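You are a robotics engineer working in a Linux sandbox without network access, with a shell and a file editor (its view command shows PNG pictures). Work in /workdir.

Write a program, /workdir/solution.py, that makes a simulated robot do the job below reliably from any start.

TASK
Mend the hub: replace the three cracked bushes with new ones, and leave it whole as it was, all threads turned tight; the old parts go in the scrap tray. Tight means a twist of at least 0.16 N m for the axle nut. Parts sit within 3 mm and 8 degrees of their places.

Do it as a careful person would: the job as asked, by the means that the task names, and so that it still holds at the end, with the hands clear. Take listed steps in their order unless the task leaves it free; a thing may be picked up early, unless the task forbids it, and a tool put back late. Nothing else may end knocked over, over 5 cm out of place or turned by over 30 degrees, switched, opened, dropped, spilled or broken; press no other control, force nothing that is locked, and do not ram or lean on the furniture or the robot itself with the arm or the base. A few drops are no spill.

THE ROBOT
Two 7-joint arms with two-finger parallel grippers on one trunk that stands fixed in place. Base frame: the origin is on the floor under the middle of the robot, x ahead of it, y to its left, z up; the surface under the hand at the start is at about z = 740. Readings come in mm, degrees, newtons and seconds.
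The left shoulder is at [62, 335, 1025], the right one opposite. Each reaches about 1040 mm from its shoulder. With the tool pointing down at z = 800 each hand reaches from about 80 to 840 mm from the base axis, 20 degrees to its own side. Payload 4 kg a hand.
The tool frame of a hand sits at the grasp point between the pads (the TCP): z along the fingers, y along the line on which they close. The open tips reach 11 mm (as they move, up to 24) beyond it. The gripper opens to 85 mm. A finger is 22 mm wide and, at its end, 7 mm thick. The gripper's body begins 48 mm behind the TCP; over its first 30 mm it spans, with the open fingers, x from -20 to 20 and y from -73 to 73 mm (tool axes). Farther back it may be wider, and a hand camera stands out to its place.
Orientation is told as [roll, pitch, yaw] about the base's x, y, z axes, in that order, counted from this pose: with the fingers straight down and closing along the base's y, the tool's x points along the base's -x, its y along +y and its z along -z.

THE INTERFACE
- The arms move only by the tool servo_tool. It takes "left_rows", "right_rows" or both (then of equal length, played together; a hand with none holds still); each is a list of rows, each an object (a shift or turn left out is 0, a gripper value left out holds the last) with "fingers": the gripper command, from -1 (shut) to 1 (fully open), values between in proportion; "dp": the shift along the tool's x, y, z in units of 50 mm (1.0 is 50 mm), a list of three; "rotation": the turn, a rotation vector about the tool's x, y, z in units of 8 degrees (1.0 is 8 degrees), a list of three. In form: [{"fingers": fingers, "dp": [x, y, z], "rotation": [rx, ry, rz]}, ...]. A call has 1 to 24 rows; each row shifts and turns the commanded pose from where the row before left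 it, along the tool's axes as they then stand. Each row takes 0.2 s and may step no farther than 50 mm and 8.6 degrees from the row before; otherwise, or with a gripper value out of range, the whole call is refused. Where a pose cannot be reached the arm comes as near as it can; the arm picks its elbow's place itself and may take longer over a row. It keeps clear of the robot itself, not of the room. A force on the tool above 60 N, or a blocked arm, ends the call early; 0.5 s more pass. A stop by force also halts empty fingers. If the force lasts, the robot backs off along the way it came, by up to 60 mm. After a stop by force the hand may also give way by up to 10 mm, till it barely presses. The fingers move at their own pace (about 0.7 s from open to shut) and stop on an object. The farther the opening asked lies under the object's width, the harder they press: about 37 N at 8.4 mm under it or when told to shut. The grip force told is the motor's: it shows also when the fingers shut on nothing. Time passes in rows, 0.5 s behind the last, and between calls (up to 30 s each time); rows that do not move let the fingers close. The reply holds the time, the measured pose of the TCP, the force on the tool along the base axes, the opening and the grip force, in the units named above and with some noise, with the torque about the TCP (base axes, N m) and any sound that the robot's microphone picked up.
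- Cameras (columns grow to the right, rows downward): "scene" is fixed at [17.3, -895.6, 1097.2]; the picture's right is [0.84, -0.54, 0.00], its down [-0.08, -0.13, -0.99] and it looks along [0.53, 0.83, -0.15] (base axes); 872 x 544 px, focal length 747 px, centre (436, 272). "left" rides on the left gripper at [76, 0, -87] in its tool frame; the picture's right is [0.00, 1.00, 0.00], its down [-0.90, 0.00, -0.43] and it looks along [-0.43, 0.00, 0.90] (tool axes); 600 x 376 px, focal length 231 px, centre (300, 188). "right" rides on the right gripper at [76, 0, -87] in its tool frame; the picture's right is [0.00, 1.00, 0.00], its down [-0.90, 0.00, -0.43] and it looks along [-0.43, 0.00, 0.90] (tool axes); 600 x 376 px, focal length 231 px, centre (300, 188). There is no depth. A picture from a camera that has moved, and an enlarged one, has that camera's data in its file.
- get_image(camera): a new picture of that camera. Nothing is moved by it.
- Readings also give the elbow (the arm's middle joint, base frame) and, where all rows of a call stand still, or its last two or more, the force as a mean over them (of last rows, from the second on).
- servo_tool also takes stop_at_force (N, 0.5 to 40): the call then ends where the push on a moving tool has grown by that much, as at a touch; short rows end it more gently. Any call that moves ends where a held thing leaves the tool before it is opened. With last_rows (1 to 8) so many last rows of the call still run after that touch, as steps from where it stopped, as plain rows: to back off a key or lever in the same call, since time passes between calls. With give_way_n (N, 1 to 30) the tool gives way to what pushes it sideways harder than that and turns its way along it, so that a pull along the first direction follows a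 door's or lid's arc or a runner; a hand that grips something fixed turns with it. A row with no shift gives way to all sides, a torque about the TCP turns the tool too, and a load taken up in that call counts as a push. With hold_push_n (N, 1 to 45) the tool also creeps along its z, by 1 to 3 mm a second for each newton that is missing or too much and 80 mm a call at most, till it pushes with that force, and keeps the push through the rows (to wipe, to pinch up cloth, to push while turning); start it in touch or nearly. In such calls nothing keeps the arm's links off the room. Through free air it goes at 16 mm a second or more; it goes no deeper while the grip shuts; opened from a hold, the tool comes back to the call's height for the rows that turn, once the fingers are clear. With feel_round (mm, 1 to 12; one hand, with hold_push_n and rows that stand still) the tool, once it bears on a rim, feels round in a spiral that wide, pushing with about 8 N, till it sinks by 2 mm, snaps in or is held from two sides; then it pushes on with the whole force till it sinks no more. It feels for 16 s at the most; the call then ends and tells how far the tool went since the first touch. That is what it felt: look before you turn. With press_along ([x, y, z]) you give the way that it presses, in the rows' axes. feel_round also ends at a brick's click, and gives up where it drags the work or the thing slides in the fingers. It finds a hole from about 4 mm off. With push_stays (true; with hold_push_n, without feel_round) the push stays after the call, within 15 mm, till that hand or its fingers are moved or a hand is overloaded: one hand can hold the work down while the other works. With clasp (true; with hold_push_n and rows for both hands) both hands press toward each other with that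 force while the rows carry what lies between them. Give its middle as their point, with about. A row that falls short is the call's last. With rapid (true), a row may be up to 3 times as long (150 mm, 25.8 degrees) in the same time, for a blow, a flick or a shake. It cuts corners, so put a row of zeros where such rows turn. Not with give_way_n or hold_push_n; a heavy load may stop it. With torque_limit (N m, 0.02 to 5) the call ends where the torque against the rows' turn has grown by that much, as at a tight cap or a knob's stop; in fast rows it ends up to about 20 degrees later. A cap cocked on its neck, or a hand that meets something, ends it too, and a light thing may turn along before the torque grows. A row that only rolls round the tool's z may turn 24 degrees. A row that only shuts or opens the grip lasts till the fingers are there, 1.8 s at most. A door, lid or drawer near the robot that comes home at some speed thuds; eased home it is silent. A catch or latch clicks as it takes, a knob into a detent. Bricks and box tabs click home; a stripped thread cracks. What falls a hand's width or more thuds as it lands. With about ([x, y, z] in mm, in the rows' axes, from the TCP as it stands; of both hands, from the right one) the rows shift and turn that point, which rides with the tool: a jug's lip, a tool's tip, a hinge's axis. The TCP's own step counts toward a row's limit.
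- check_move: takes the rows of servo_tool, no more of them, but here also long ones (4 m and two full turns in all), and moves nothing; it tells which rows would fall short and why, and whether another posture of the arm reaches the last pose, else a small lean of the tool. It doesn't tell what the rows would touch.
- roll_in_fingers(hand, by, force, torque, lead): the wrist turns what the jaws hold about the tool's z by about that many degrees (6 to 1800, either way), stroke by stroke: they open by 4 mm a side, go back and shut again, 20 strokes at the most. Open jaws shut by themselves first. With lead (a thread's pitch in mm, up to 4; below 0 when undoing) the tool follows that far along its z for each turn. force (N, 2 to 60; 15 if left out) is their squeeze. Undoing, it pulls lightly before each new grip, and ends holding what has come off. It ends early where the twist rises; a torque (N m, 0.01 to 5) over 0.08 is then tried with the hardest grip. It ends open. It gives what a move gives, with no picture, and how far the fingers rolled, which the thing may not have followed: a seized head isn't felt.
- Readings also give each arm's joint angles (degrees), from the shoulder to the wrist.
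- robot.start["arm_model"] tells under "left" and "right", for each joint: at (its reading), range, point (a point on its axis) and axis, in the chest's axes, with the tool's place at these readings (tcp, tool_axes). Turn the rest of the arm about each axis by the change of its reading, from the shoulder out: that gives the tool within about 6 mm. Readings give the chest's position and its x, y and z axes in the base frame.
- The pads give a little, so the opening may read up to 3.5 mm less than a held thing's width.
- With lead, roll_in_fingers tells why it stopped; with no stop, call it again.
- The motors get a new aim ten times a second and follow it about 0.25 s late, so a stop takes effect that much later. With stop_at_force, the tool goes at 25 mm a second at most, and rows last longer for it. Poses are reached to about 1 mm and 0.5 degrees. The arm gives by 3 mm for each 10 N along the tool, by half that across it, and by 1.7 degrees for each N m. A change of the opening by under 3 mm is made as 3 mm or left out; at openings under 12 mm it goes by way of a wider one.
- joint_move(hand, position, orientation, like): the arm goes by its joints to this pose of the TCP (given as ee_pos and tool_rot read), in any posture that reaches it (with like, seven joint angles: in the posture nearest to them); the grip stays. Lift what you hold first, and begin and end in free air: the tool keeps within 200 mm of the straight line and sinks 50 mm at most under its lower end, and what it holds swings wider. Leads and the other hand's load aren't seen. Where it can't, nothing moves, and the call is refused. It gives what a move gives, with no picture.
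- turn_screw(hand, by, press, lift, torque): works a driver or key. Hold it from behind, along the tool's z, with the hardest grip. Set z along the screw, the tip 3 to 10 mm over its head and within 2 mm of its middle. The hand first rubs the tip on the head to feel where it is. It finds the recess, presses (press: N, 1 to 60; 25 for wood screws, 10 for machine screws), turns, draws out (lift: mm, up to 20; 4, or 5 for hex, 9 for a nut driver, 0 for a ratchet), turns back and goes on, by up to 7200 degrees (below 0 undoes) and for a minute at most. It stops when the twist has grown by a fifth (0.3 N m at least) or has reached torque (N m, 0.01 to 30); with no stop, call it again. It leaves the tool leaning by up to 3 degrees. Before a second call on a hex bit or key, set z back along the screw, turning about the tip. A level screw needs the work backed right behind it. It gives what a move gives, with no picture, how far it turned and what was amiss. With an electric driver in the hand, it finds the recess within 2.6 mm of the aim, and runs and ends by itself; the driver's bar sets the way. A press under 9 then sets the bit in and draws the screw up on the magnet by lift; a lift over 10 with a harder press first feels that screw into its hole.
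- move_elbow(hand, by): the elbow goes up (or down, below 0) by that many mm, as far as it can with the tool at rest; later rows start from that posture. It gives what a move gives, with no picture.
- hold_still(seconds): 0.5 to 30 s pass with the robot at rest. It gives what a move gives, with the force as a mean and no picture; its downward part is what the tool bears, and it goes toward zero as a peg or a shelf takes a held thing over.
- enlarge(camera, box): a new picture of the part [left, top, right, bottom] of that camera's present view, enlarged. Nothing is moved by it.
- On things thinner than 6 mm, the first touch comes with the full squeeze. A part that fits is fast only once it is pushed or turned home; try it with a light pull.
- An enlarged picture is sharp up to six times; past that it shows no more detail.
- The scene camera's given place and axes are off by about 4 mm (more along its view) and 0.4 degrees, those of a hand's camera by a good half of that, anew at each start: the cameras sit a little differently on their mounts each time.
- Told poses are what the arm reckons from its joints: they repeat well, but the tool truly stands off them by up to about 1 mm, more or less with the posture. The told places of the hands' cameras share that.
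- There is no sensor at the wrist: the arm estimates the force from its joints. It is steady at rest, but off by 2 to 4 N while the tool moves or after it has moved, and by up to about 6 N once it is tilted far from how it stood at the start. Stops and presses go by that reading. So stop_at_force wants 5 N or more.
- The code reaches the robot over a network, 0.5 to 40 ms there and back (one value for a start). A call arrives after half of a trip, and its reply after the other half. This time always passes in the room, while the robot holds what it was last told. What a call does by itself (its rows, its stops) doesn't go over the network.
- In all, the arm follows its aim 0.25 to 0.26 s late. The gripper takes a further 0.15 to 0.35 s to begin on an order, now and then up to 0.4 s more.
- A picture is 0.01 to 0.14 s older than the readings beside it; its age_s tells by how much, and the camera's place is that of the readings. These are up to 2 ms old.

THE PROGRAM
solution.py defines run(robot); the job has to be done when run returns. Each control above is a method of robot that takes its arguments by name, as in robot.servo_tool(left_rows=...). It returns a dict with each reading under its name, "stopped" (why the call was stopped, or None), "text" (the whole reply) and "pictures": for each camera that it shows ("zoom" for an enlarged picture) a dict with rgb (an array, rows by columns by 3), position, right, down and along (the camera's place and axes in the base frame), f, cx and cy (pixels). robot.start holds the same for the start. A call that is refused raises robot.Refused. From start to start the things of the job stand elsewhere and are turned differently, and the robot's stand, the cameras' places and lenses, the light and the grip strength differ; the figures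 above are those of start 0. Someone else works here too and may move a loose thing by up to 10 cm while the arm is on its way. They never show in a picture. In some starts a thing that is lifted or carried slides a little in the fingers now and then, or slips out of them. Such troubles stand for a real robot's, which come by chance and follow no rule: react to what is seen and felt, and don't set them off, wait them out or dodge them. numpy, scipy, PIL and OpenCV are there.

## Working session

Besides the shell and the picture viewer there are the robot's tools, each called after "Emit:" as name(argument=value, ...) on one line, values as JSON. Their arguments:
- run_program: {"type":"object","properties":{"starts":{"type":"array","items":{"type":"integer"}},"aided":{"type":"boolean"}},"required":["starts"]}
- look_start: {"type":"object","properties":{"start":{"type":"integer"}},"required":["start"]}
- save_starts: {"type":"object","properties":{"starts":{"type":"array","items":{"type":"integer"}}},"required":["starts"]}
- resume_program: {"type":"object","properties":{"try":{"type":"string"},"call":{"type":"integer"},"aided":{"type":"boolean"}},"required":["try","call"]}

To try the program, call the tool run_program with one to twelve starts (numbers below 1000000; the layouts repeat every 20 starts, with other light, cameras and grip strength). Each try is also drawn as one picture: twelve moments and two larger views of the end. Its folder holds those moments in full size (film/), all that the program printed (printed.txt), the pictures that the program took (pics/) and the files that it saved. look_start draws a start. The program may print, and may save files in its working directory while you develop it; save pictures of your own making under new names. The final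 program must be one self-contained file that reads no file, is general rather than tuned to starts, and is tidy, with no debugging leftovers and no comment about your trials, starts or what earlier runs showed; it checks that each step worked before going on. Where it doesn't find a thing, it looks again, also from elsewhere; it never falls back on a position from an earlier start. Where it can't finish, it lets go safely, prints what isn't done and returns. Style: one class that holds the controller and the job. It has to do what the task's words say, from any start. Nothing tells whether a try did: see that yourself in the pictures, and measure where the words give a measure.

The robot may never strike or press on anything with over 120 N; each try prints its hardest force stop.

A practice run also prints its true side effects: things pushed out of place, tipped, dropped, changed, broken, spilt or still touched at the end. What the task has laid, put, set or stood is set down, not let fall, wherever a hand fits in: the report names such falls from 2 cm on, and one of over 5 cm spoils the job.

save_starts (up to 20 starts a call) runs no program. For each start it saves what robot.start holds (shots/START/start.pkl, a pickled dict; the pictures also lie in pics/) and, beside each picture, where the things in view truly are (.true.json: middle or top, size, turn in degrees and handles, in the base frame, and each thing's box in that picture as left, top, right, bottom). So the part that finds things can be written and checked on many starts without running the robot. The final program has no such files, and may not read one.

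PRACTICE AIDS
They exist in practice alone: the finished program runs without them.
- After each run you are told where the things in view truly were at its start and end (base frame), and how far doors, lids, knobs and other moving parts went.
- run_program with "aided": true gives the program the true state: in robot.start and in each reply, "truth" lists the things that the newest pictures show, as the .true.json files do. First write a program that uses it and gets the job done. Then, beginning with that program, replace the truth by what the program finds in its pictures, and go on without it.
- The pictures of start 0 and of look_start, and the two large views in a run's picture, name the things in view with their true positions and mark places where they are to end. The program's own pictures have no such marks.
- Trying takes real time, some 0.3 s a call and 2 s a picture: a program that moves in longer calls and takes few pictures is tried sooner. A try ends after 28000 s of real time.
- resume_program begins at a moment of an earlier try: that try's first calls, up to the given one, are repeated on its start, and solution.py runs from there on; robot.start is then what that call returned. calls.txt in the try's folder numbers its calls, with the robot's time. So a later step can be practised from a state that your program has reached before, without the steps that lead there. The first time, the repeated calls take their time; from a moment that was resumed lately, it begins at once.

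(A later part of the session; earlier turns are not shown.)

```bash
cd /workdir && sed -n 720,1100p dev/job.py
```

```text
    def grasp_pose(self, thing, rise=0):
        """A pose from which to grip a thing, or None. What is not upright is taken leaning, so that it can be stood up."""
        shape, axis = thing.shape, thing.turn[:, 2]

        def pose(lean, yaw):
            turn = tool_turn((0, 0, 0, yaw, lean))
            if lying(thing.turn):
                contact, beyond = thing.place - 0.15 * shape.height * turned(Z, yaw) @ X, 4.5
            else:
                depth = min(shape.depth * (1 + (abs(lean) > 20)), shape.height + 2.5 * self.captive(thing) - 0.5)
                contact = thing.place + Z * (shape.height - depth) / 2
                beyond = (depth / 2 - 11 * abs(turn[2, 0])) / -turn[2, 2]
            return np.array([*(contact + turn[:, 2] * (beyond - tip_reach(shape.width)) + rise * Z), yaw, lean])

        if lying(thing.turn):
            first = heading(-axis)
            choices = [((-30, -35, -20, -10, 0, 15, 30), 360 if shape is NUT else 180), ((0, 15, -15, 30, -30, 45, 55), 90)]
        else:
            first = heading(thing.turn[:, 1]) - 90 if shape.symmetry else self.aim[3]
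            wanted = (-30,) if axis[2] < 0 else (0,) if shape is NUT and self.captive(thing) else (0, 8, -8, 16, -16, 28, -28)
            choices = [(leans, shape.symmetry or 15) for leans in (wanted, (0, 16, 28, 40, 52))]
        for leans, step in choices:
            poses = [pose(lean, yaw) for lean, yaw in grid(leans, first + np.arange(-720, 361, step))]
            best = self.roomiest(poses, hand_points(shape.width + 12), thing)
            if best is not None:
                return best

    def captive(self, thing):
        """Whether a thing is on the axle or in a pocket, where it can only move up and down."""
        return thing.place[2] > HUB_TOP - 5 and apart([self.hub.place, *self.pockets], thing.place).min() < 7

    def reach_for(self, thing):
        """From hovering over a thing, bring the open fingers down around it."""
        pose = self.grasp_pose(thing)
        if pose is None:
            raise RuntimeError(f"there is no room to grasp the {thing.name}")
        self.travel(pose + HOVER * UP)
        flat = thing.shape is WASHER and not self.captive(thing)
        if self.move(pose + 6 * UP, step=5, stop_at_force=8):
            raise RuntimeError(f"the fingers met something over the {thing.name}")
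        if self.move(pose - 4 * flat * UP, step=2, stop_at_force=6) and flat:
            self.move(self.aim + 1.5 * UP)

    def pick_up(self, thing):
        self.reach_for(thing)
        self.grip(0)
        if not thing.shape.width - 3.5 < self.reading["right_width"] < 2 * thing.shape.radius + 3:
            self.grip(thing.shape.width + 12)
            raise RuntimeError(f"the fingers missed the {thing.name}")
        self.take(thing)
        self.move(self.aim + HOVER * UP, step=20)

    def take(self, thing):
        """Note that the fingers hold this thing, and how."""
        tcp, turn = self.tool()
        self.held, thing.hold = thing, (turn.T @ (thing.place - tcp) * (1, 0, 1), turn.T @ thing.turn)

    def held_pose(self):
        tcp, turn = self.tool()
        return tcp + turn @ self.held.hold[0], turn @ self.held.hold[1]

    def gauge(self):
        """Measure how the held part sits in the fingers; False if it has moved out of recognition."""
        shape, (place, turn), (tcp, axes) = self.held.shape, self.held_pose(), self.tool()
        picture = self.picture(place, 1.2 * shape.radius + 9)
        closing, fits = axes[:, 1], []
        beside_pads = np.abs(np.abs(shape.edges[:, 0] @ turn.T @ closing) - shape.width / 2 - 3.5) > 4.5
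        shape = shape._replace(edges=shape.edges[beside_pads])
        for pitch in (0, 30, -30, 60, -60, 90):
            pivot = tcp + axes[:, 2] * (tip_reach(shape.width) - shape.depth / 2)
            found = pivot + turned(closing, pitch) @ (place - pivot), turned(closing, pitch) @ turn
            for slide, swing in ((7, 15), (0.5, 5)):
                axis = found[1][:, 2]
                top = found[0] + axis * shape.height / 2 * np.sign((picture["position"] - found[0]) @ axis)
                ray = directions(top - picture["position"])
                found = fit(picture, shape, *found[:2], [slide * np.cross(ray, closing), 0.4 * closing, 5 * ray],
                            [swing * closing] + [3 * axis] * (self.held is self.carrier), top)
            fits.append(found)
            if found[2] > 0.6:
                break
        place, turn, score = max(fits, key=lambda f: f[2])
        if score > 0.45:
            self.held.hold = axes.T @ (place - tcp), axes.T @ turn
        return score > 0.45

    def carrying(self, place, yaw):
        """The pose that holds the part at this place, as nearly upright as the hand can lean."""
        offset, turn = self.held.hold
        lean = np.degrees(np.arctan2(turn[0, 2], -turn[2, 2]))
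        lean = wrapped(lean - 60) + 60 if self.held.shape.symmetry else wrapped(lean - 35, 180) + 35
        pose = np.array([0, 0, 0, yaw, np.clip(lean, -30, 55) if abs(turn[1, 2]) < 0.7 else 0])
        pose[:3] = place - tool_turn(pose) @ offset
        return pose

    def release(self, level):
        """Let go of the held part, which then rests with its underside at this level."""
        thing, (place, turn), self.held = self.held, self.held_pose(), None
        thing.turn = self.at_rest(thing.shape, turn)
        thing.place = np.array([*place[:2], level - extent(thing.shape, thing.turn, -1)])
        self.grip(thing.shape.width + 12)
        self.move(self.aim + HOVER * UP, step=20)

    def resting_pose(self, spots, level):
        """A pose that rests the held part on the first of these spots where there is room."""
        width = self.held.shape.width
        for place in spots[:60]:
            poses = [self.carrying(place, yaw) for yaw in self.aim[3] + np.arange(-330, 331, 15)]
            lowest = (poses[0][:3] + self.outline(width) @ tool_turn(poses[0]).T)[:, 2].min()
            pose = self.roomiest([pose + (level + 0.1 - lowest) * UP for pose in poses], self.outline(width + 12))
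            if pose is not None:
                return pose
        raise RuntimeError(f"there is no free spot for the {self.held.name}")

    def set_down(self, spots, level):
        """Lower the held part onto one of the spots till it touches, and let go."""
        self.travel(self.resting_pose(spots, level) + HOVER * UP)
        leeway = 7 if self.gauge() else 25
        pose = self.resting_pose(spots, level)
        self.travel(pose + HOVER * UP)
        self.move(pose + 8 * UP, step=5, stop_at_force=8) or self.move(pose - 6 * UP, step=1.5, stop_at_force=6)
        if self.aim[2] > pose[2] + leeway:
            self.blocked.append(prism(Thing("spot", place=self.held_pose()[0]), level + 28, radius=self.held.shape.radius))
            self.move(self.aim + HOVER * UP, step=20)
            raise RuntimeError(f"something is in the way of the {self.held.name}")
        self.release(level)

    def at_rest(self, shape, turn):
        """The turn into which a part settles when it is let go."""
        if lying(turn):
            return turned(Z, heading(turn[:, 2])) @ turned(Y, 90)
        return turned(Z, heading(turn[:, 1]) - 90) @ turned(Y, 180 * (shape is NUT and turn[2, 2] < 0))

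    def free_spots(self, shape):
        """Spots of the board for a part, the best first: roomy, on the right arm's side and within its easy reach."""
        kept_free = [prism(self.hub, HUB_TOP, radius=112 - shape.radius / 2)]
        if shape is not CARRIER and self.captive(self.carrier):
            kept_free += [prism(Thing("spot", place=place), HUB_TOP, radius=CARRIER.radius) for place in self.free_spots(CARRIER)[:1]]
        prisms = np.vstack([self.obstacles(), *kept_free])
        x, y = np.array([160, 280]) - min(shape.radius + 14, 58)
        spots = self.board.place + grid(np.arange(-x, x, 12), np.arange(-y, y, 12), [0]) @ self.board.turn.T
        free = gaps(spots, prisms[prisms[:, 6] > BOARD_TOP]).min(1) - shape.radius
        awkward = np.maximum(np.abs(apart(spots, self.shoulders["right"]) - 505) - 135, 0)
        wish = self.hub.place + self.board.turn @ ((50, -200, 0) if shape is CARRIER else (-150, -110, 0))
        order = np.argsort(apart(spots, wish) + 10 * awkward - 10 * np.minimum(free, 30))
        return spots[order][free[order] > 8]

    def lay_on_board(self):
        self.set_down(self.free_spots(self.held.shape), BOARD_TOP)

    def lay_in_tray(self):
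        def spots():
            prisms = self.obstacles()
            places = self.tray.place + grid((-36, 36, 0, -18, 18), (0, 22, -22), [0]) @ self.tray.turn.T
            return places[gaps(places, prisms[prisms[:, 6] > TRAY_FLOOR]).min(1) > BUSH.radius + 4]

        self.travel(self.resting_pose(spots(), TRAY_FLOOR) + 2 * HOVER * UP)
        if not self.tray_stands():
            self.find_tray()
        self.set_down(spots(), TRAY_FLOOR)

    def seating_pose(self, seat):
        """A pose that holds the part upright on its seat, or None."""
        shape, yaws = self.held.shape, self.aim[3] + np.arange(-330, 331, 15)
        if shape is CARRIER:
            pins = (tool_turn(self.carrying(seat, 0)) @ self.held.hold[1])[:, 0]
            yaws = heading(self.pockets[0] - self.hub.place) - 45 - heading(pins) + np.arange(-720, 361, 90)
        poses = [self.carrying(seat, yaw) for yaw in yaws]
        if abs(poses[0][4]) > 20 or lying(tool_turn(poses[0]) @ self.held.hold[1]):
            return None
        return self.roomiest(poses, hand_points(shape.width + 12) - 3 * Z)

    def insert(self, seat):
        """Bring the held part down onto its seat; False if it first needs a new grip."""
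        shape = self.held.shape
        clear = (HUB_TOP if shape is BUSH else AXLE_TOP) + shape.height / 2 + 4 - seat[2]
        pose = self.seating_pose(seat)
        for nudge in ((0, 0), (0, 0), *around(1.4, 4), *around(2.6, 3, 30)):
            if pose is None:
                return False
            self.held.seat = seat
            self.travel(pose + (clear + 10) * UP)
            pose = self.seating_pose(seat + (*nudge, 0)) if self.gauge() else None
            if pose is None:
                return False
            self.travel(pose + (clear + 3) * UP)
            self.settle(pose + clear * UP)
            self.move(pose - 4 * UP, step=1.5, stop_at_force=6)
            if shape is NUT or self.held_pose()[0][2] > seat[2] + 3.5 and shape is not WASHER:
                self.play([{"dp": [0, 0, 0]}] * 2, hold_push_n=8, feel_round=3.5, press_along=(-self.tool()[1][2]).tolist())
                self.take_stock()
            if self.held_pose()[0][2] < seat[2] + 3.5:
                return True
            self.move(self.aim + (pose[2] + clear + 10 - self.aim[2]) * UP, step=10)
        return False

    def bring(self, thing, arrived, deliver):
        """Look for a thing, pick it up and deliver it, till it is seen to have arrived."""
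        for _ in range(5):
            if self.held is not thing:
                self.locate(thing)
                if arrived(thing):
                    return
                self.pick_up(thing)
            deliver()
        raise RuntimeError(f"the {thing.name} doesn't get to its place")

    def put_aside(self, thing):
        self.bring(thing, lambda part: apart(part.place, self.hub.place) > 75 + part.shape.radius, self.lay_on_board)

    def scrap(self, bush):
        def arrived(_):
            if self.in_tray(bush) and not self.tray_stands():
                seen = bush.place
                self.find_tray()
                bush.place = seen
            return self.in_tray(bush)

        self.bring(bush, arrived, self.lay_in_tray)

    def mount(self, thing, seat):
        """Put a part on its seat; one that lies, or sits badly in the fingers, is first stood on a free spot."""
        def deliver():
            if self.insert(seat):
                self.release(seat[2] - thing.shape.height / 2)
            else:
                self.lay_on_board()

        self.bring(thing, lambda part: apart(part.place, seat) < 7 and self.captive(part) and part.place[2] < seat[2] + 2.5, deliver)

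    # The nut

    def stroke(self, opening, rise, by, **limits):
        """Set the fingers, shift the hand upward and turn it; True if the twist ended the turn."""
        self.opening = opening
        self.aim = self.aim + rise * UP
        self.commanded = self.commanded[0] + rise * Z, self.commanded[1]
        return self.roll(by, [{"fingers": float(opening / 42.5 - 1)}, {"dp": [0, 0, float(-rise / 50)]}], **limits)

    def wind_back(self, rise, sense):
        """With open fingers, go to the nut's flats from which the longest stroke in this sense can be made."""
        limit = self.bearing(self.hub.place) - 180 - 160 * sense
        self.stroke(NUT.width + 12, rise, sense * -60 * np.floor(sense * (self.aim[3] - limit) / 60 + 1e-6))
        return limit + 320 * sense - self.aim[3]

    def undo_nut(self):
        """Turn the nut off, trying it with a light pull once it should be free."""
        if self.held:
            return
        self.locate(self.nut)
        if not self.captive(self.nut):
            return
        self.reach_for(self.nut)
        for _ in range(12):
            by = self.wind_back(0, 1)
            lead = THREAD_PITCH * by / 360
            self.stroke(0, lead, by)
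            if abs(self.reading["right_width"] - NUT.width) > 2:
                break
            self.nut.place = np.minimum(self.nut.place + Z * lead, (np.inf, np.inf, THREAD_START + 0.1))
            self.nut.turn = turned(Z, self.aim[3])
            if self.nut.place[2] > THREAD_START:
                start = self.aim
                self.take(self.nut)
                if not self.move(start + 9 * UP, step=1.5, stop_at_force=8):
                    return self.move(self.aim + 20 * UP, step=20)
                self.held = None
                self.move(start)
        self.grip(NUT.width + 12)
        raise RuntimeError("the nut doesn't come off")

    def do_up_nut(self):
        """Run the nut down with long strokes, tighten it to the torque twice over and see that it bears on the washer."""
        self.mount(self.nut, np.array([*self.hub.place[:2], THREAD_START]))
        self.reach_for(self.nut)
        push = 0
        for _ in range(10):
            by, push = self.wind_back(push, -1), 1
            if self.stroke(0, THREAD_PITCH * by / 360 - push, by, torque_limit=0.25):
                break
        reached = 0
        for _ in range(5):
            self.reading = self.robot.roll_in_fingers(hand="right", by=720, lead=THREAD_PITCH, torque=NUT_TORQUE)
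            reached += "torque asked" in (self.reading["stopped"] or "")
            tight = reached == 2
            if tight:
                break
        self.take_stock()
        self.opening, self.nut.place = self.reading["right_width"], self.seat(NUT)
        self.move(self.aim + HOVER * UP, step=20)
        self.locate(self.nut)
        down = self.captive(self.nut) and self.nut.place[2] < SEAT_HEIGHT["nut"] + 2
        if tight and not down:
            self.undo_nut()
        if not (tight and down):
            raise RuntimeError("the nut is not tight on the washer")

    # The job

    def survey(self):
        self.unfold("left", (280, 500, 1100), 90)
        self.unfold("right", (420, -150, 1090), -180)
        self.find_hub()
        self.find_tray()
        for spare, (place, turn, score) in zip(self.spares, self.sightings(self.spares[0])):
            if score > 0.65:
                spare.place, spare.turn = place, turn

    def take_off_carrier(self):
        """The carrier tells whether the hub has crept, and its pins where the pockets are."""
        if not self.pockets:
            self.locate(self.carrier)
            self.hub.place[:2] += 0.6 * (self.carrier.place - self.hub.place)[:2]
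            self.pockets = [self.seat(BUSH, at) for at in around(POCKET_CIRCLE, 4, 45 + heading(self.carrier.turn[:, 0]))]
        self.put_aside(self.carrier)

    def inspect_bushes(self):
        """Tell the three cracked bushes from the sound one by their rusty colour."""
        for yaw in (-180, -90, -270):
            pose = np.array([*self.hub.place[:2], 990, yaw, 15])
            self.travel(pose - np.pad(40 * tool_turn(pose)[:2, 0], (0, 3)), opening=85)
            picture = self.picture(self.seat(BUSH), 65)
            rust = np.array([rustiness(picture, BUSH, pocket, LEVEL) for pocket in self.pockets])
            cracked = rust > rust.min() + 0.08
            if cracked.sum() == 3:
                for bush, bush.place, bush.cracked in zip(self.fitted, self.pockets, cracked):
                    bush.name = "cracked bush" if bush.cracked else "sound bush"
                return
        raise RuntimeError("the cracked bushes can't be told from the sound one")

    def replace_bush(self, number):
        pocket = [pocket for pocket, bush in zip(self.pockets, self.fitted) if bush.cracked][number]
        self.mount(self.spares[number], pocket)

    def scrap_bush(self, number):
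        self.scrap([bush for bush in self.fitted if bush.cracked][number])

    def steps(self):
        """The job as (what it is called, the method, its arguments)."""
        return [("find the things", self.survey),
                ("measure the axle", self.calibrate),
                ("undo the nut", self.undo_nut),
                *[(f"lay the {part.name} aside", self.put_aside, part) for part in (self.nut, self.washer, self.collar)],
                ("take the carrier off", self.take_off_carrier),
                ("inspect the bushes", self.inspect_bushes),
                *[(f"scrap cracked bush {k + 1}", self.scrap_bush, k) for k in range(3)],
                *[(f"fit new bush {k + 1}", self.replace_bush, k) for k in range(3)],
                *[(f"put the {part.name} back", self.put_back, part) for part in (self.carrier, self.collar, self.washer)],
                ("tighten the nut", self.do_up_nut),
                *[(f"see cracked bush {k + 1} in the tray", self.scrap_bush, k) for k in range(3)]]

    def put_back(self, part):
        self.mount(part, self.seat(part.shape))

    def recover(self):
        """After trouble, go on from where the hand is; an arm that fell short is first brought into a fresh posture."""
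        self.take_stock()
        if self.cramped:
            self.cramped = False
            high = self.within_reach(self.aim + max(1010 - self.aim[2], 0) * UP)
            with suppress(RuntimeError):
                self.move(self.within_reach(self.aim + HOVER * UP), high)
            self.unfold("right", (420, -150, 1090), -180)

    def attempt(self, name, action, *arguments):
        """Carry out a step, beginning anew after trouble; True once it has worked."""
        for again in range(6):
            try:
                if again:
                    self.recover()
                action(*arguments)
                return True
            except (RuntimeError, self.robot.Refused) as trouble:
                print(f"Trying to {name}: {trouble}")
        return False

    def run(self):
        steps = self.steps()
        while steps and self.attempt(*steps[0]):
            steps.pop(0)
        if self.held and not self.attempt("let go", self.lay_on_board):
```

```bash
cd /workdir && sed -n 1095,1110p dev/job.py; cat dev/tail.py; cat dev/mk.sh; cat dev/ed.py; cat dev/cfg.py; cat dev/t10.py; cat dev/ov.py; cat dev/t7.py
```

```text
    def run(self):
        steps = self.steps()
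        while steps and self.attempt(*steps[0]):
            steps.pop(0)
        if self.held and not self.attempt("let go", self.lay_on_board):
            print(f"The {self.held.name} is still in the fingers.")
        self.attempt("withdraw", self.overlook)
        print("Not done: " + "; ".join(step[0] for step in steps) if steps else "The hub is mended.")


def run(robot):
    HubRepair(robot).run()


# ---- development harness
import pickle, time, sys, os
from types import SimpleNamespace
from PIL import Image as _Image
CFG = dict(stop=None, resume=None, skip=0)
exec(open('/workdir/dev/cfg.py').read())
_fit = fit
_out = open('dev.txt', 'w'); _print = print
def print(*a):
    _print(*a, file=_out); _out.flush()
    if str(a[0]).startswith(('Try', 'end', 'Not', 'The')): _print(*a, '#', LAST.get('n'))
LAST = {}
def _r(v, n=1): return np.round(np.asarray(v, float), n).tolist()
def fit(picture, shape, place, turn, *a):
    out = _fit(picture, shape, place, turn, *a)
    if sys._getframe(1).f_code.co_name != 'spot':
        tr = [t for t in picture.get('truth', []) if shape.name in t['name'] and 'centre' in t]
        note = ''
        if tr:
            t = min(tr, key=lambda t: np.linalg.norm(out[0] - t['centre']))
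            note = f"| true-err {_r(out[0] - t['centre'])} tyaw {t['yaw']} ttilt {t['tilt']}"
        print(f"    fit#{picture.get('n')} {sys._getframe(1).f_code.co_name} {shape.name} {_r(out[0])} d {_r(out[0] - place)} yaw {heading(out[1][:, 1]) - 90:.1f} tilt {tilt(out[1]):.1f} score {out[2]:.2f} {note}")
        LAST.setdefault('fits', []).append((picture.get('n'), sys._getframe(1).f_code.co_name, shape.name, out, picture['position']))
    return out
_spot = spot
def spot(picture, shape, supports, count):
    out = _spot(picture, shape, supports, count)
    print(f"    spot#{picture.get('n')} {shape.name}", [(_r(p, 0), round(tilt(t)), round(float(s), 2), round(float(rustiness(picture, shape, p, t)), 2)) for p, t, s in out if s > 0.3])
    return out
class _Tap:
    def __init__(s, robot): s._r = robot; s.start = robot.start; s.Refused = robot.Refused; s.n = 0; s.rep = None; s.log = open('trace.txt', 'w')
    def __getattr__(s, name):
        f = getattr(s._r, name)
        def call(**kw):
            rep = f(**kw); s.n += 1; s.rep = rep; LAST['n'] = s.n
            if 'right_ee_pos' in rep:
                s.log.write(f"{s.n} {name} {len(kw.get('right_rows', []))} {[(k, v) for k, v in kw.items() if k != 'right_rows']} t {rep['t']} p {rep['right_ee_pos']} r {rep['right_tool_rot']} F {rep['right_force']} w {rep['right_width']} J {np.round(rep['right_joint angles']).astype(int).tolist()} {(rep['stopped'] or '')[:110]} {[v for k, v in rep.items() if 'sound' in k or 'heard' in k] or ''}\n")
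                s.log.flush()
            return rep
        return call
class Dev(HubRepair):
    def gauge(self):
        a = self.held.hold; out = super().gauge(); b = self.held.hold
        print(f"      hold {_r(a[0])} pitch {np.degrees(np.arctan2(a[1][0, 2], -a[1][2, 2])):.1f} -> {_r(b[0])} pitch {np.degrees(np.arctan2(b[1][0, 2], -b[1][2, 2])):.1f}")
        return out
    def picture(self, *a):
        p = super().picture(*a); t = self.robot.rep.get('truth', [])
        p['truth'] = t['things'] if isinstance(t, dict) else t; p['n'] = self.robot.n
        os.makedirs('mine', exist_ok=True); pickle.dump({**p, 'rgb': cv2.imencode('.png', p['rgb'])[1], 'tool': self.tool(), 'by': sys._getframe(1).f_code.co_name}, open(f'mine/{p["n"]}.pkl', 'wb'))
        return p
    def move(self, *poses, **kw):
        out = super().move(*poses, **kw)
        self.robot.log.write(f"      {sys._getframe(1).f_code.co_name} goal {_r(poses[-1])} err {_r(self.tool()[0] - poses[-1][:3])} {_r(rotation_vector(self.tool()[1] @ tool_turn(poses[-1]).T))}\n")
        if out: print(f"    touch#{self.robot.n} in {sys._getframe(1).f_code.co_name} dz {self.aim[2] - poses[-1][2]:.1f} F {self.reading['right_force']}")
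        return out
    def attempt(self, name, action, *args):
        k = LAST['k'] = LAST.get('k', -1) + 1
        if k < CFG['skip']: return True
        state = {a: b for a, b in self.__dict__.items() if a != 'robot'}; state.update(n=self.robot.n, k=k)
        state['reading'] = {a: b for a, b in self.reading.items() if a != 'pictures'}
        with open(f'state{k}.pkl', 'wb') as f: _Pickler(f).dump(state)
        if k == CFG['stop']:
            if 'extra' in CFG: CFG['extra'](self)
            raise _Stop
        print(f"== {k} {name} call {self.robot.n} t {self.reading['t']} real {time.time() - LAST['t0']:.0f}")
        out = super().attempt(name, action, *args)
        if k == 1: print('  mount', _r(self.mount_error, 2), 'hub', _r(self.hub.place, 2))
        return out
class _Stop(Exception): pass
class _Pickler(pickle.Pickler):
    def persistent_id(s, o):
        if isinstance(o, Shape): return o.name.upper()
        if o is Thing: return 'Thing'
class _Unpickler(pickle.Unpickler):
    def persistent_load(s, n): return globals()[n]
def run(robot):
    LAST['t0'] = time.time()
    if CFG['resume']:
        job = Dev.__new__(Dev); job.robot = _Tap(robot)
        state = _Unpickler(open(CFG['resume'], 'rb')).load()
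        job.robot.n = state.pop('n'); CFG['skip'] = state.pop('k')
        job.__dict__.update(state)
        if 'patch' in CFG: CFG['patch'](job)
    else: job = Dev(_Tap(robot))
    try: job.run()
    except _Stop: pass
    finally:
        print(f"end call {job.robot.n} t {job.reading['t']} real {time.time() - LAST['t0']:.0f}")
        pickle.dump(LAST, open('fits.pkl', 'wb'))
Thing.__reduce__ = lambda s: (Thing, (s.name,), s.__dict__)
#!/bin/bash
cd /workdir; cat dev/job.py dev/$1 > solution.py; python3 -m py_compile solution.py && wc -l solution.py
"""usage: from ed import *; rep(old,new); method(name,text); save()"""
import re
P='/workdir/dev/job.py'; S=[open(P).read()]
def rep(a,b,n=1):
    assert S[0].count(a)==n,(S[0].count(a),a); S[0]=S[0].replace(a,b)
def method(name,text,indent='    '):
    m=re.search(r'^'+indent+r'def '+name+r'\(.*?(?=^'+indent+r'(def |# )|^\S|\Z)',S[0],re.S|re.M) if indent else re.search(r'^def '+name+r'\(.*?(?=^\S|\Z)',S[0],re.S|re.M)
    assert m,name
    S[0]=S[0][:m.start()]+(text.strip('\n')+('\n\n' if indent else '\n\n\n') if text else '')+S[0][m.end():]
def func(name,text): method(name,text,'')
def save(): open(P,'w').write(S[0].rstrip('\n')+'\n')
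import ov,sys,glob,os,cv2,numpy as np
from job import *
run,name,lo,hi=sys.argv[1],sys.argv[2],int(sys.argv[3]),int(sys.argv[4]); place=np.array(eval(sys.argv[5]),float)
tiles=[]
for n in sorted(int(os.path.basename(f)[:-4]) for f in glob.glob(f'/workdir/runs/{run}/mine/*.pkl')):
    if lo<=n<=hi:
        p=ov.mine(run,n)
        if p['by']!='sightings': continue
        u,v=project(p,place).astype(int)
        if 20<u<580 and 20<v<356:
            im=cv2.copyMakeBorder(p['rgb'],60,60,60,60,0)[v:v+120,u:u+120]; im=cv2.resize(im,(240,240),interpolation=cv2.INTER_CUBIC).copy()
            cv2.putText(im,str(n),(3,16),0,0.6,(255,255,0),2); tiles.append(im)
tiles=(tiles+[tiles[0]*0]*6)[:6]
cv2.imwrite(f'/workdir/v/{name}.png',np.hstack(tiles)[...,::-1])
"""ov.py RUN n1 n2 ... : overlays of the last fit of these pictures -> v/a.png"""
import sys,glob,pickle,cv2,numpy as np,os
import job,dbg
def mine(run,n):
    p=pickle.load(open(glob.glob(f'/workdir/runs/{run}*/mine/{n}.pkl')[0],'rb')); p['rgb']=cv2.imdecode(p['rgb'],1); return p
if __name__=='__main__':
    if os.path.exists('/workdir/v/a.png'): os.remove('/workdir/v/a.png')
    run=sys.argv[1]; f=glob.glob(f'/workdir/runs/{run}*/fits.pkl')
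    fits={x[0]:x for x in pickle.load(open(f[0],'rb')).get('fits',[])} if f else {}
    ims=[]
    for n in map(int,sys.argv[2:]):
        p=mine(run,n); im=p['rgb'].copy()
        if n in fits:
            _,by,name,(a,A,s),_=fits[n]; im=dbg.overlay(p,getattr(job,name.upper()),a,A,text=f'{n} {by} {s:.2f}')
        else: cv2.putText(im,str(n),(4,16),0,0.55,(255,255,0),2)
        ims.append(im)
    dbg.sheet(ims,3 if len(ims)!=4 else 2,600 if len(ims)<7 else 500)
import sys,time,pickle,numpy as np
from job import *
import job
from lay import truth
class Fake(HubRepair):
    def __init__(s,i):
        class R: start=pickle.load(open(f'/workdir/shots/{i}/start.pkl','rb'))
        super().__init__(R)
        T=truth(i); hub=np.array([t for t in T if t['name']=='sprocket carrier'][0]['centre'])
        s.hub=Thing('hub',None,hub); s.board=Thing('board',BOARD,np.array([hub[0]-25,hub[1],746.]))
        tray=[t for t in T if t['name']=='scrap tray'][0]
        s.tray.place=np.array(tray['centre']); s.tray.turn=turned(Z,tray['yaw'])
        for p in s.stack: p.place=s.seat(p.shape)
        sp=[t for t in T if t['name']=='damper bush' and t['centre'][2]<800]
        for b,t in zip(s.spares,sp):
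            b.place=np.array(t['centre'],float)
            if t['tilt']>45: b.turn=turned(Z,90)@turned(Y,90)
        s.aim=np.array([hub[0],hub[1],1000,-180,0.])
        s.pockets=[]
    def tool(s): return (s.aim[:3].copy(), tool_turn(s.aim)) if hasattr(s,"aim") else super().tool()
    def grab(s,t):
        p=s.grasp_pose(t)
        if p is None: return None
        s.aim=p; s.take(t); return p
    def set_down(s,spots,level):
        s.aim=s.resting_pose(spots,level); s.last=s.aim
        thing,(place,turn),s.held=s.held,s.held_pose(),None
        thing.turn=s.at_rest(thing.shape,turn); thing.place=np.array([*place[:2],level-extent(thing.shape,thing.turn,-1)])
    def lay_in_tray(s):
        prisms=s.obstacles()
        places=s.tray.place+grid((-36,36,0,-18,18),(0,22,-22),[0])@s.tray.turn.T
        s.set_down(places[gaps(places,prisms[prisms[:,6]>TRAY_FLOOR]).min(1)>BUSH.radius+4],TRAY_FLOOR)
def r(v): return np.round(v).astype(int).tolist()
def flow(i):
    j=Fake(i); out=[]
    for p in (j.nut,j.washer,j.collar,j.carrier):
        g=j.grab(p); assert g is not None,p.name
        j.lay_on_board(); out.append(f"{p.name[:3]} l{g[4]:.0f} {r((p.place-j.hub.place)[:2])}")
    j.pockets=[j.seat(BUSH,at) for at in around(41,4,45)]
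    for b,b.place in zip(j.fitted,j.pockets): pass
    for b in j.fitted[:3]:
        g=j.grab(b); j.lay_in_tray(); out.append(f"l{g[4]:.0f}/{j.last[4]:.0f}")
    return j,out
if __name__=='__main__':
  for i in range(20):
    t0=time.time(); j,out=flow(i)
    for b,pk in zip(j.spares,j.pockets):
        g=j.grab(b); s=f"S l{g[4]:.0f}"
        p=j.seating_pose(pk)
        if p is None:
            j.lay_on_board(); s+=f" up {r((b.place-j.hub.place)[:2])} l{j.last[4]:.0f} t{tilt(b.turn):.0f}"; g=j.grab(b); s+=f" l{g[4]:.0f}"; p=j.seating_pose(pk)
        s+=' NONE' if p is None else f"/{p[4]:.0f}"
        j.held=None; b.place=pk; b.turn=LEVEL; out.append(s)
    for p in j.stack:
        g=j.grab(p); q=j.seating_pose(j.seat(p.shape) if p is not j.nut else j.seat(NUT)+10*Z); out.append(f"{p.name[:3]} l{g[4]:.0f}/{'NONE' if q is None else round(q[4])}"); j.held=None; p.place=j.seat(p.shape); p.turn=LEVEL
    print(i,r(j.hub.place[:2]),'; '.join(out),f'{time.time()-t0:.1f}s')
```

```bash
cd /workdir && ls runs | tr '\n' ' '; du -sh runs; df -h /workdir | tail -1; nproc
```

```text
027_start40 027_start41 027_start42 027_start44 027_start45 027_start47 028_start40 028_start41 028_start42 028_start45 028_start47 028_start49 028_start53 028_start58 029_start63 029_start64 029_start66 029_start68 029_start70 029_start71 029_start72 029_start74 029_start75 029_start76 029_start77 029_start79 030_start75 031_start75 032_start100 032_start101 032_start104 032_start105 032_start107 032_start108 032_start113 032_start115 032_start119 032_start85 032_start95 032_start98 2.2G	runs
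/dev/vda        252G  4.0G   78G   5% /
2
```

```bash
cd /workdir/dev && grep -n "^==\|^Try\|spot#" ../runs/032_start113/dev.txt | sed -n 20,75p | cut -c1-330
```

```text
86:== 12 fit new bush 2 call 200 t 307.7 real 328
93:== 13 fit new bush 3 call 220 t 333.5 real 353
105:== 14 put the carrier back call 259 t 400.9 real 428
108:    spot#264 carrier [([423.0, -282.0, 776.0], 0, 0.89, 0.03)]
109:    spot#265 carrier [([423.0, -282.0, 776.0], 0, 0.89, 0.03)]
110:    spot#266 carrier []
111:    spot#267 carrier []
112:    spot#268 carrier []
113:    spot#269 carrier []
120:== 15 put the collar back call 288 t 442.8 real 474
122:Trying to put the collar back: the collar left the fingers
128:    spot#309 collar [([387.0, -326.0, 763.0], 90, 0.31, 0.27)]
129:    spot#310 collar [([506.0, -252.0, 763.0], 90, 0.36, 0.27), ([494.0, -268.0, 763.0], 90, 0.31, 0.28), ([525.0, -285.0, 763.0], 90, 0.41, 0.27), ([511.0, -295.0, 763.0], 90, 0.33, 0.28), ([496.0, -234.0, 763.0], 90, 0.35, 0.27), ([484.0, -295.0, 763.0], 90, 0.35, 0.27)]
130:    spot#311 collar [([329.0, -126.0, 763.0], 90, 0.57, 0.28), ([372.0, -36.0, 763.0], 90, 0.52, 0.23), ([372.0, -155.0, 763.0], 90, 0.52, 0.24), ([305.0, -126.0, 763.0], 90, 0.54, 0.28), ([323.0, -125.0, 763.0], 90, 0.56, 0.28), ([340.0, 24.0, 763.0], 90, 0.56, 0.46)]
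131:    spot#312 collar [([472.0, -126.0, 859.0], 90, 0.5, 0.04), ([513.0, -15.0, 763.0], 90, 0.47, 0.37), ([488.0, -104.0, 859.0], 90, 0.51, 0.04), ([573.0, -170.0, 763.0], 90, 0.4, 0.26), ([451.0, -131.0, 859.0], 90, 0.48, 0.04), ([488.0, -102.0, 859.0], 90, 0.51, 0.04)]
132:    spot#313 collar [([376.0, 67.0, 767.0], 90, 0.64, 0.57), ([375.0, 101.0, 767.0], 90, 0.62, 0.58), ([373.0, 131.0, 767.0], 90, 0.57, 0.5), ([376.0, 71.0, 767.0], 90, 0.63, 0.56), ([377.0, 116.0, 767.0], 90, 0.66, 0.55), ([377.0, 61.0, 767.0], 90, 0.64, 0.57)]
133:    spot#314 collar [([465.0, 57.0, 763.0], 90, 0.44, 0.28), ([448.0, 64.0, 763.0], 90, 0.36, 0.29), ([450.0, 50.0, 763.0], 90, 0.36, 0.29), ([515.0, 163.0, 763.0], 90, 0.35, 0.3), ([466.0, 91.0, 763.0], 90, 0.38, 0.29), ([488.0, 77.0, 763.0], 90, 0.31, 0.28)]
134:    spot#316 collar []
135:    spot#317 collar [([576.0, -615.0, 751.0], 90, 0.75, 0.15), ([591.0, -611.0, 751.0], 90, 0.8, 0.25), ([600.0, -618.0, 751.0], 90, 0.72, 0.19), ([591.0, -607.0, 751.0], 90, 0.8, 0.24), ([576.0, -611.0, 751.0], 90, 0.75, 0.14), ([609.0, -607.0, 751.0], 90, 0.36, 0.26)]
136:    spot#318 collar [([410.0, -164.0, 775.0], 90, 0.63, 0.35), ([398.0, -164.0, 775.0], 90, 0.62, 0.36), ([458.0, -180.0, 763.0], 90, 0.41, 0.28), ([430.0, -180.0, 763.0], 90, 0.38, 0.27), ([483.0, -178.0, 763.0], 90, 0.39, 0.28), ([410.0, -180.0, 763.0], 90, 0.39, 0.27)]
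137:    spot#319 collar [([504.0, -164.0, 775.0], 90, 0.69, 0.38), ([518.0, -164.0, 775.0], 90, 0.69, 0.38), ([522.0, -148.0, 775.0], 90, 0.64, 0.4), ([506.0, -178.0, 763.0], 90, 0.48, 0.27), ([579.0, -302.0, 763.0], 90, 0.51, 0.26), ([580.0, -184.0, 763.0], 90, 0.52, 0.26)]
138:    spot#320 collar [([484.0, -77.0, 859.0], 90, 0.5, 0.05), ([375.0, 158.0, 763.0], 90, 0.66, 0.56), ([472.0, -12.0, 763.0], 90, 0.41, 0.05), ([456.0, -15.0, 763.0], 90, 0.37, 0.06), ([447.0, -9.0, 763.0], 90, 0.3, 0.05)]
139:    spot#321 collar [([523.0, -50.0, 775.0], 90, 0.7, 0.44), ([579.0, 102.0, 763.0], 90, 0.48, 0.23), ([581.0, 105.0, 763.0], 90, 0.44, 0.23), ([580.0, -48.0, 763.0], 90, 0.42, 0.25), ([582.0, 73.0, 763.0], 90, 0.45, 0.18), ([581.0, 128.0, 763.0], 90, 0.47, 0.24)]
141:    spot#329 collar [([471.0, -282.0, 763.0], 90, 0.34, 0.28), ([485.0, -112.0, 859.0], 90, 0.38, 0.04), ([458.0, -172.0, 763.0], 90, 0.37, 0.04), ([470.0, -286.0, 763.0], 90, 0.34, 0.28), ([472.0, -275.0, 763.0], 90, 0.34, 0.28)]
142:    spot#330 collar [([522.0, -142.0, 775.0], 90, 0.72, 0.27), ([581.0, -310.0, 763.0], 90, 0.6, 0.28), ([581.0, -300.0, 763.0], 90, 0.57, 0.27), ([581.0, -323.0, 763.0], 90, 0.55, 0.27), ([581.0, -282.0, 763.0], 90, 0.52, 0.27), ([580.0, -170.0, 763.0], 90, 0.5, 0.25)]
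143:    spot#331 collar [([413.0, -26.0, 775.0], 90, 0.59, 0.18), ([398.0, -27.0, 775.0], 90, 0.54, 0.2), ([413.0, -26.0, 775.0], 90, 0.59, 0.18), ([502.0, -25.0, 775.0], 90, 0.67, 0.39), ([356.0, 48.0, 767.0], 90, 0.51, 0.32), ([437.0, 2.0, 763.0], 90, 0.44, 0.25)]
144:    spot#332 collar [([495.0, -26.0, 775.0], 90, 0.61, 0.39), ([501.0, -25.0, 775.0], 90, 0.58, 0.4), ([522.0, -47.0, 775.0], 90, 0.63, 0.38), ([522.0, -32.0, 775.0], 90, 0.59, 0.39), ([582.0, 66.0, 763.0], 90, 0.45, 0.24), ([580.0, 139.0, 763.0], 90, 0.43, 0.24)]
145:    spot#333 collar [([488.0, 425.0, 751.0], 90, 0.56, 0.35), ([486.0, 408.0, 751.0], 90, 0.52, 0.07), ([489.0, 393.0, 751.0], 90, 0.52, 0.07), ([486.0, 229.0, 751.0], 90, 0.3, 0.02)]
146:    spot#334 collar [([499.0, 342.0, 751.0], 90, 0.58, 0.04), ([494.0, 363.0, 751.0], 90, 0.58, 0.04), ([490.0, 389.0, 751.0], 90, 0.59, 0.06), ([515.0, 340.0, 751.0], 90, 0.59, 0.45), ([493.0, 368.0, 751.0], 90, 0.59, 0.04), ([489.0, 391.0, 751.0], 90, 0.6, 0.07)]
147:    spot#336 collar [([214.0, -507.0, 751.0], 90, 0.41, 0.12), ([210.0, -518.0, 751.0], 90, 0.36, 0.13), ([260.0, -357.0, 751.0], 90, 0.31, 0.03), ([227.0, -540.0, 751.0], 90, 0.44, -0.03), ([218.0, -491.0, 751.0], 90, 0.36, 0.03)]
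148:    spot#337 collar [([497.0, -603.0, 751.0], 90, 0.48, 0.13), ([488.0, -617.0, 751.0], 90, 0.48, 0.16), ([485.0, -611.0, 751.0], 90, 0.44, 0.21), ([499.0, -612.0, 751.0], 90, 0.37, 0.27), ([498.0, -604.0, 751.0], 90, 0.48, 0.11), ([485.0, -611.0, 751.0], 90, 0.44, 0.22)]
149:    spot#338 collar [([371.0, -149.0, 763.0], 90, 0.49, 0.26), ([370.0, -135.0, 763.0], 90, 0.51, 0.27), ([213.0, -304.0, 751.0], 90, 0.49, 0.09), ([370.0, -145.0, 763.0], 90, 0.48, 0.28), ([302.0, -123.0, 763.0], 90, 0.55, 0.27), ([207.0, -296.0, 751.0], 90, 0.54, 0.15)]
150:    spot#339 collar [([403.0, -163.0, 775.0], 90, 0.73, 0.38), ([397.0, -163.0, 775.0], 90, 0.73, 0.39), ([499.0, -163.0, 775.0], 90, 0.73, 0.39), ([493.0, -179.0, 763.0], 90, 0.52, 0.29), ([403.0, -179.0, 763.0], 90, 0.5, 0.27), ([419.0, -163.0, 775.0], 90, 0.73, 0.38)]
151:    spot#340 collar [([372.0, 147.0, 767.0], 90, 0.63, 0.54), ([274.0, 90.0, 763.0], 90, 0.64, 0.31), ([275.0, 117.0, 763.0], 90, 0.65, 0.31), ([274.0, 135.0, 763.0], 90, 0.66, 0.3), ([275.0, 73.0, 763.0], 90, 0.65, 0.32), ([371.0, 110.0, 767.0], 90, 0.59, 0.55)]
152:    spot#341 collar [([392.0, 156.0, 763.0], 90, 0.7, 0.41), ([373.0, 150.0, 767.0], 90, 0.62, 0.54), ([393.0, 71.0, 763.0], 90, 0.67, 0.39), ([373.0, 130.0, 767.0], 90, 0.6, 0.53), ([392.0, 143.0, 763.0], 90, 0.64, 0.44), ([373.0, 145.0, 767.0], 90, 0.61, 0.53)]
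153:    spot#343 collar [([371.0, -138.0, 763.0], 90, 0.46, 0.25), ([370.0, -131.0, 763.0], 90, 0.48, 0.26), ([372.0, -118.0, 763.0], 90, 0.48, 0.24), ([262.0, -338.0, 751.0], 90, 0.41, 0.03), ([277.0, -320.0, 763.0], 90, 0.43, 0.04), ([255.0, -300.0, 751.0], 90, 0.41, 0.03)]
154:    spot#344 collar [([433.0, -115.0, 859.0], 90, 0.63, 0.05), ([422.0, -112.0, 859.0], 90, 0.59, 0.05), ([386.0, -142.0, 775.0], 90, 0.71, 0.28), ([504.0, -151.0, 775.0], 90, 0.66, 0.05), ([468.0, -166.0, 763.0], 90, 0.78, 0.05), ([386.0, -150.0, 775.0], 90, 0.68, 0.28)]
155:    spot#345 collar [([275.0, 139.0, 763.0], 90, 0.56, 0.34), ([275.0, 154.0, 763.0], 90, 0.53, 0.31), ([275.0, 130.0, 763.0], 90, 0.54, 0.33), ([275.0, 117.0, 763.0], 90, 0.54, 0.31), ([275.0, 93.0, 763.0], 90, 0.54, 0.32), ([342.0, 28.0, 763.0], 90, 0.66, 0.35)]
156:    spot#346 collar [([386.0, -45.0, 775.0], 90, 0.67, 0.25), ([404.0, -25.0, 775.0], 90, 0.62, 0.32), ([386.0, -36.0, 775.0], 90, 0.64, 0.25), ([386.0, -30.0, 775.0], 90, 0.66, 0.26), ([387.0, 57.0, 763.0], 90, 0.59, 0.49), ([500.0, -26.0, 775.0], 90, 0.62, 0.39)]
157:    spot#347 collar [([275.0, 154.0, 763.0], 90, 0.55, 0.37), ([263.0, 157.0, 751.0], 90, 0.4, 0.06), ([217.0, 303.0, 751.0], 90, 0.48, 0.08), ([369.0, 172.0, 763.0], 90, 0.39, 0.62), ([260.0, 164.0, 751.0], 90, 0.39, 0.03), ([217.0, 339.0, 751.0], 90, 0.41, 0.14)]
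158:    spot#348 collar [([517.0, 350.0, 751.0], 90, 0.47, 0.47), ([393.0, 155.0, 763.0], 90, 0.6, 0.38), ([522.0, 363.0, 751.0], 90, 0.48, 0.54), ([519.0, 387.0, 751.0], 90, 0.44, 0.27), ([524.0, 401.0, 751.0], 90, 0.42, 0.4), ([506.0, 393.0, 751.0], 90, 0.38, 0.05)]
161:Trying to put the collar back: the collar is not to be found
166:    spot#364 collar [([387.0, -332.0, 763.0], 90, 0.31, 0.27)]
167:    spot#365 collar [([506.0, -253.0, 763.0], 90, 0.31, 0.27), ([511.0, -296.0, 763.0], 90, 0.38, 0.28), ([525.0, -287.0, 763.0], 90, 0.36, 0.27), ([525.0, -287.0, 763.0], 90, 0.37, 0.27), ([485.0, -285.0, 763.0], 90, 0.36, 0.27)]
168:    spot#366 collar [([320.0, -126.0, 763.0], 90, 0.58, 0.27), ([310.0, -126.0, 763.0], 90, 0.61, 0.28), ([371.0, -37.0, 763.0], 90, 0.49, 0.23), ([372.0, -156.0, 763.0], 90, 0.49, 0.24), ([394.0, -13.0, 763.0], 90, 0.53, 0.24), ([340.0, 24.0, 763.0], 90, 0.58, 0.45)]
169:    spot#367 collar [([460.0, -130.0, 859.0], 90, 0.49, 0.05), ([485.0, -114.0, 859.0], 90, 0.48, 0.05), ([513.0, -15.0, 763.0], 90, 0.42, 0.37), ([570.0, -165.0, 763.0], 90, 0.43, 0.26), ([537.0, -37.0, 763.0], 90, 0.49, 0.28), ([450.0, -131.0, 859.0], 90, 0.47, 0.04)]
170:    spot#368 collar [([377.0, 93.0, 767.0], 90, 0.63, 0.57), ([377.0, 93.0, 767.0], 90, 0.63, 0.57), ([380.0, 62.0, 767.0], 90, 0.61, 0.51), ([378.0, 117.0, 767.0], 90, 0.64, 0.56), ([378.0, 75.0, 767.0], 90, 0.61, 0.53), ([377.0, 133.0, 767.0], 90, 0.59, 0.56)]
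171:    spot#369 collar [([465.0, 55.0, 763.0], 90, 0.4, 0.28), ([476.0, 71.0, 763.0], 90, 0.34, 0.28), ([505.0, 86.0, 763.0], 90, 0.34, 0.27), ([489.0, 71.0, 763.0], 90, 0.35, 0.28), ([514.0, 151.0, 763.0], 90, 0.3, 0.3), ([506.0, 101.0, 763.0], 90, 0.36, 0.28)]
172:    spot#371 collar [([356.0, -610.0, 751.0], 90, 0.33, 0.2)]
173:    spot#372 collar [([577.0, -612.0, 751.0], 90, 0.76, 0.16), ([593.0, -608.0, 751.0], 90, 0.79, 0.25), ([578.0, -609.0, 751.0], 90, 0.74, 0.17), ([593.0, -611.0, 751.0], 90, 0.8, 0.25), ([600.0, -610.0, 751.0], 90, 0.72, 0.21), ([610.0, -614.0, 751.0], 90, 0.39, 0.26)]
174:    spot#373 collar [([410.0, -164.0, 775.0], 90, 0.64, 0.35), ([412.0, -180.0, 763.0], 90, 0.47, 0.27), ([480.0, -178.0, 763.0], 90, 0.42, 0.28), ([398.0, -164.0, 775.0], 90, 0.62, 0.35), ([459.0, -178.0, 763.0], 90, 0.35, 0.28), ([468.0, -177.0, 763.0], 90, 0.38, 0.28)]
175:    spot#374 collar [([507.0, -164.0, 775.0], 90, 0.73, 0.37), ([514.0, -164.0, 775.0], 90, 0.71, 0.37), ([507.0, -164.0, 775.0], 90, 0.73, 0.37), ([523.0, -143.0, 775.0], 90, 0.55, 0.38), ([504.0, -178.0, 763.0], 90, 0.46, 0.27), ([579.0, -181.0, 763.0], 90, 0.51, 0.26)]
176:    spot#375 collar [([486.0, -79.0, 859.0], 90, 0.5, 0.05), ([467.0, 52.0, 763.0], 90, 0.31, 0.28), ([470.0, -12.0, 763.0], 90, 0.45, 0.04), ([455.0, -16.0, 763.0], 90, 0.38, 0.06), ([375.0, 158.0, 763.0], 90, 0.63, 0.56), ([453.0, 48.0, 763.0], 90, 0.48, 0.3)]
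177:    spot#376 collar [([523.0, -51.0, 775.0], 90, 0.66, 0.44), ([581.0, 105.0, 763.0], 90, 0.45, 0.23), ([580.0, -16.0, 763.0], 90, 0.46, 0.25), ([579.0, 93.0, 763.0], 90, 0.46, 0.23), ([581.0, 110.0, 763.0], 90, 0.48, 0.24), ([583.0, 28.0, 763.0], 90, 0.44, 0.2)]
179:    spot#384 collar [([485.0, -111.0, 859.0], 90, 0.4, 0.05), ([472.0, -278.0, 763.0], 90, 0.35, 0.28), ([458.0, -172.0, 763.0], 90, 0.37, 0.04), ([446.0, -235.0, 763.0], 90, 0.3, 0.27)]
180:    spot#385 collar [([580.0, -301.0, 763.0], 90, 0.58, 0.27), ([522.0, -142.0, 775.0], 90, 0.72, 0.26), ([580.0, -290.0, 763.0], 90, 0.57, 0.27), ([581.0, -315.0, 763.0], 90, 0.52, 0.28), ([580.0, -173.0, 763.0], 90, 0.56, 0.25), ([580.0, -161.0, 763.0], 90, 0.53, 0.24)]
```

```bash
cd /workdir/dev && python3 t10.py 032_start113 c113 298 420 "(338,24,763)" && ls ../v/c113.png
```

```text
../v/c113.png
```

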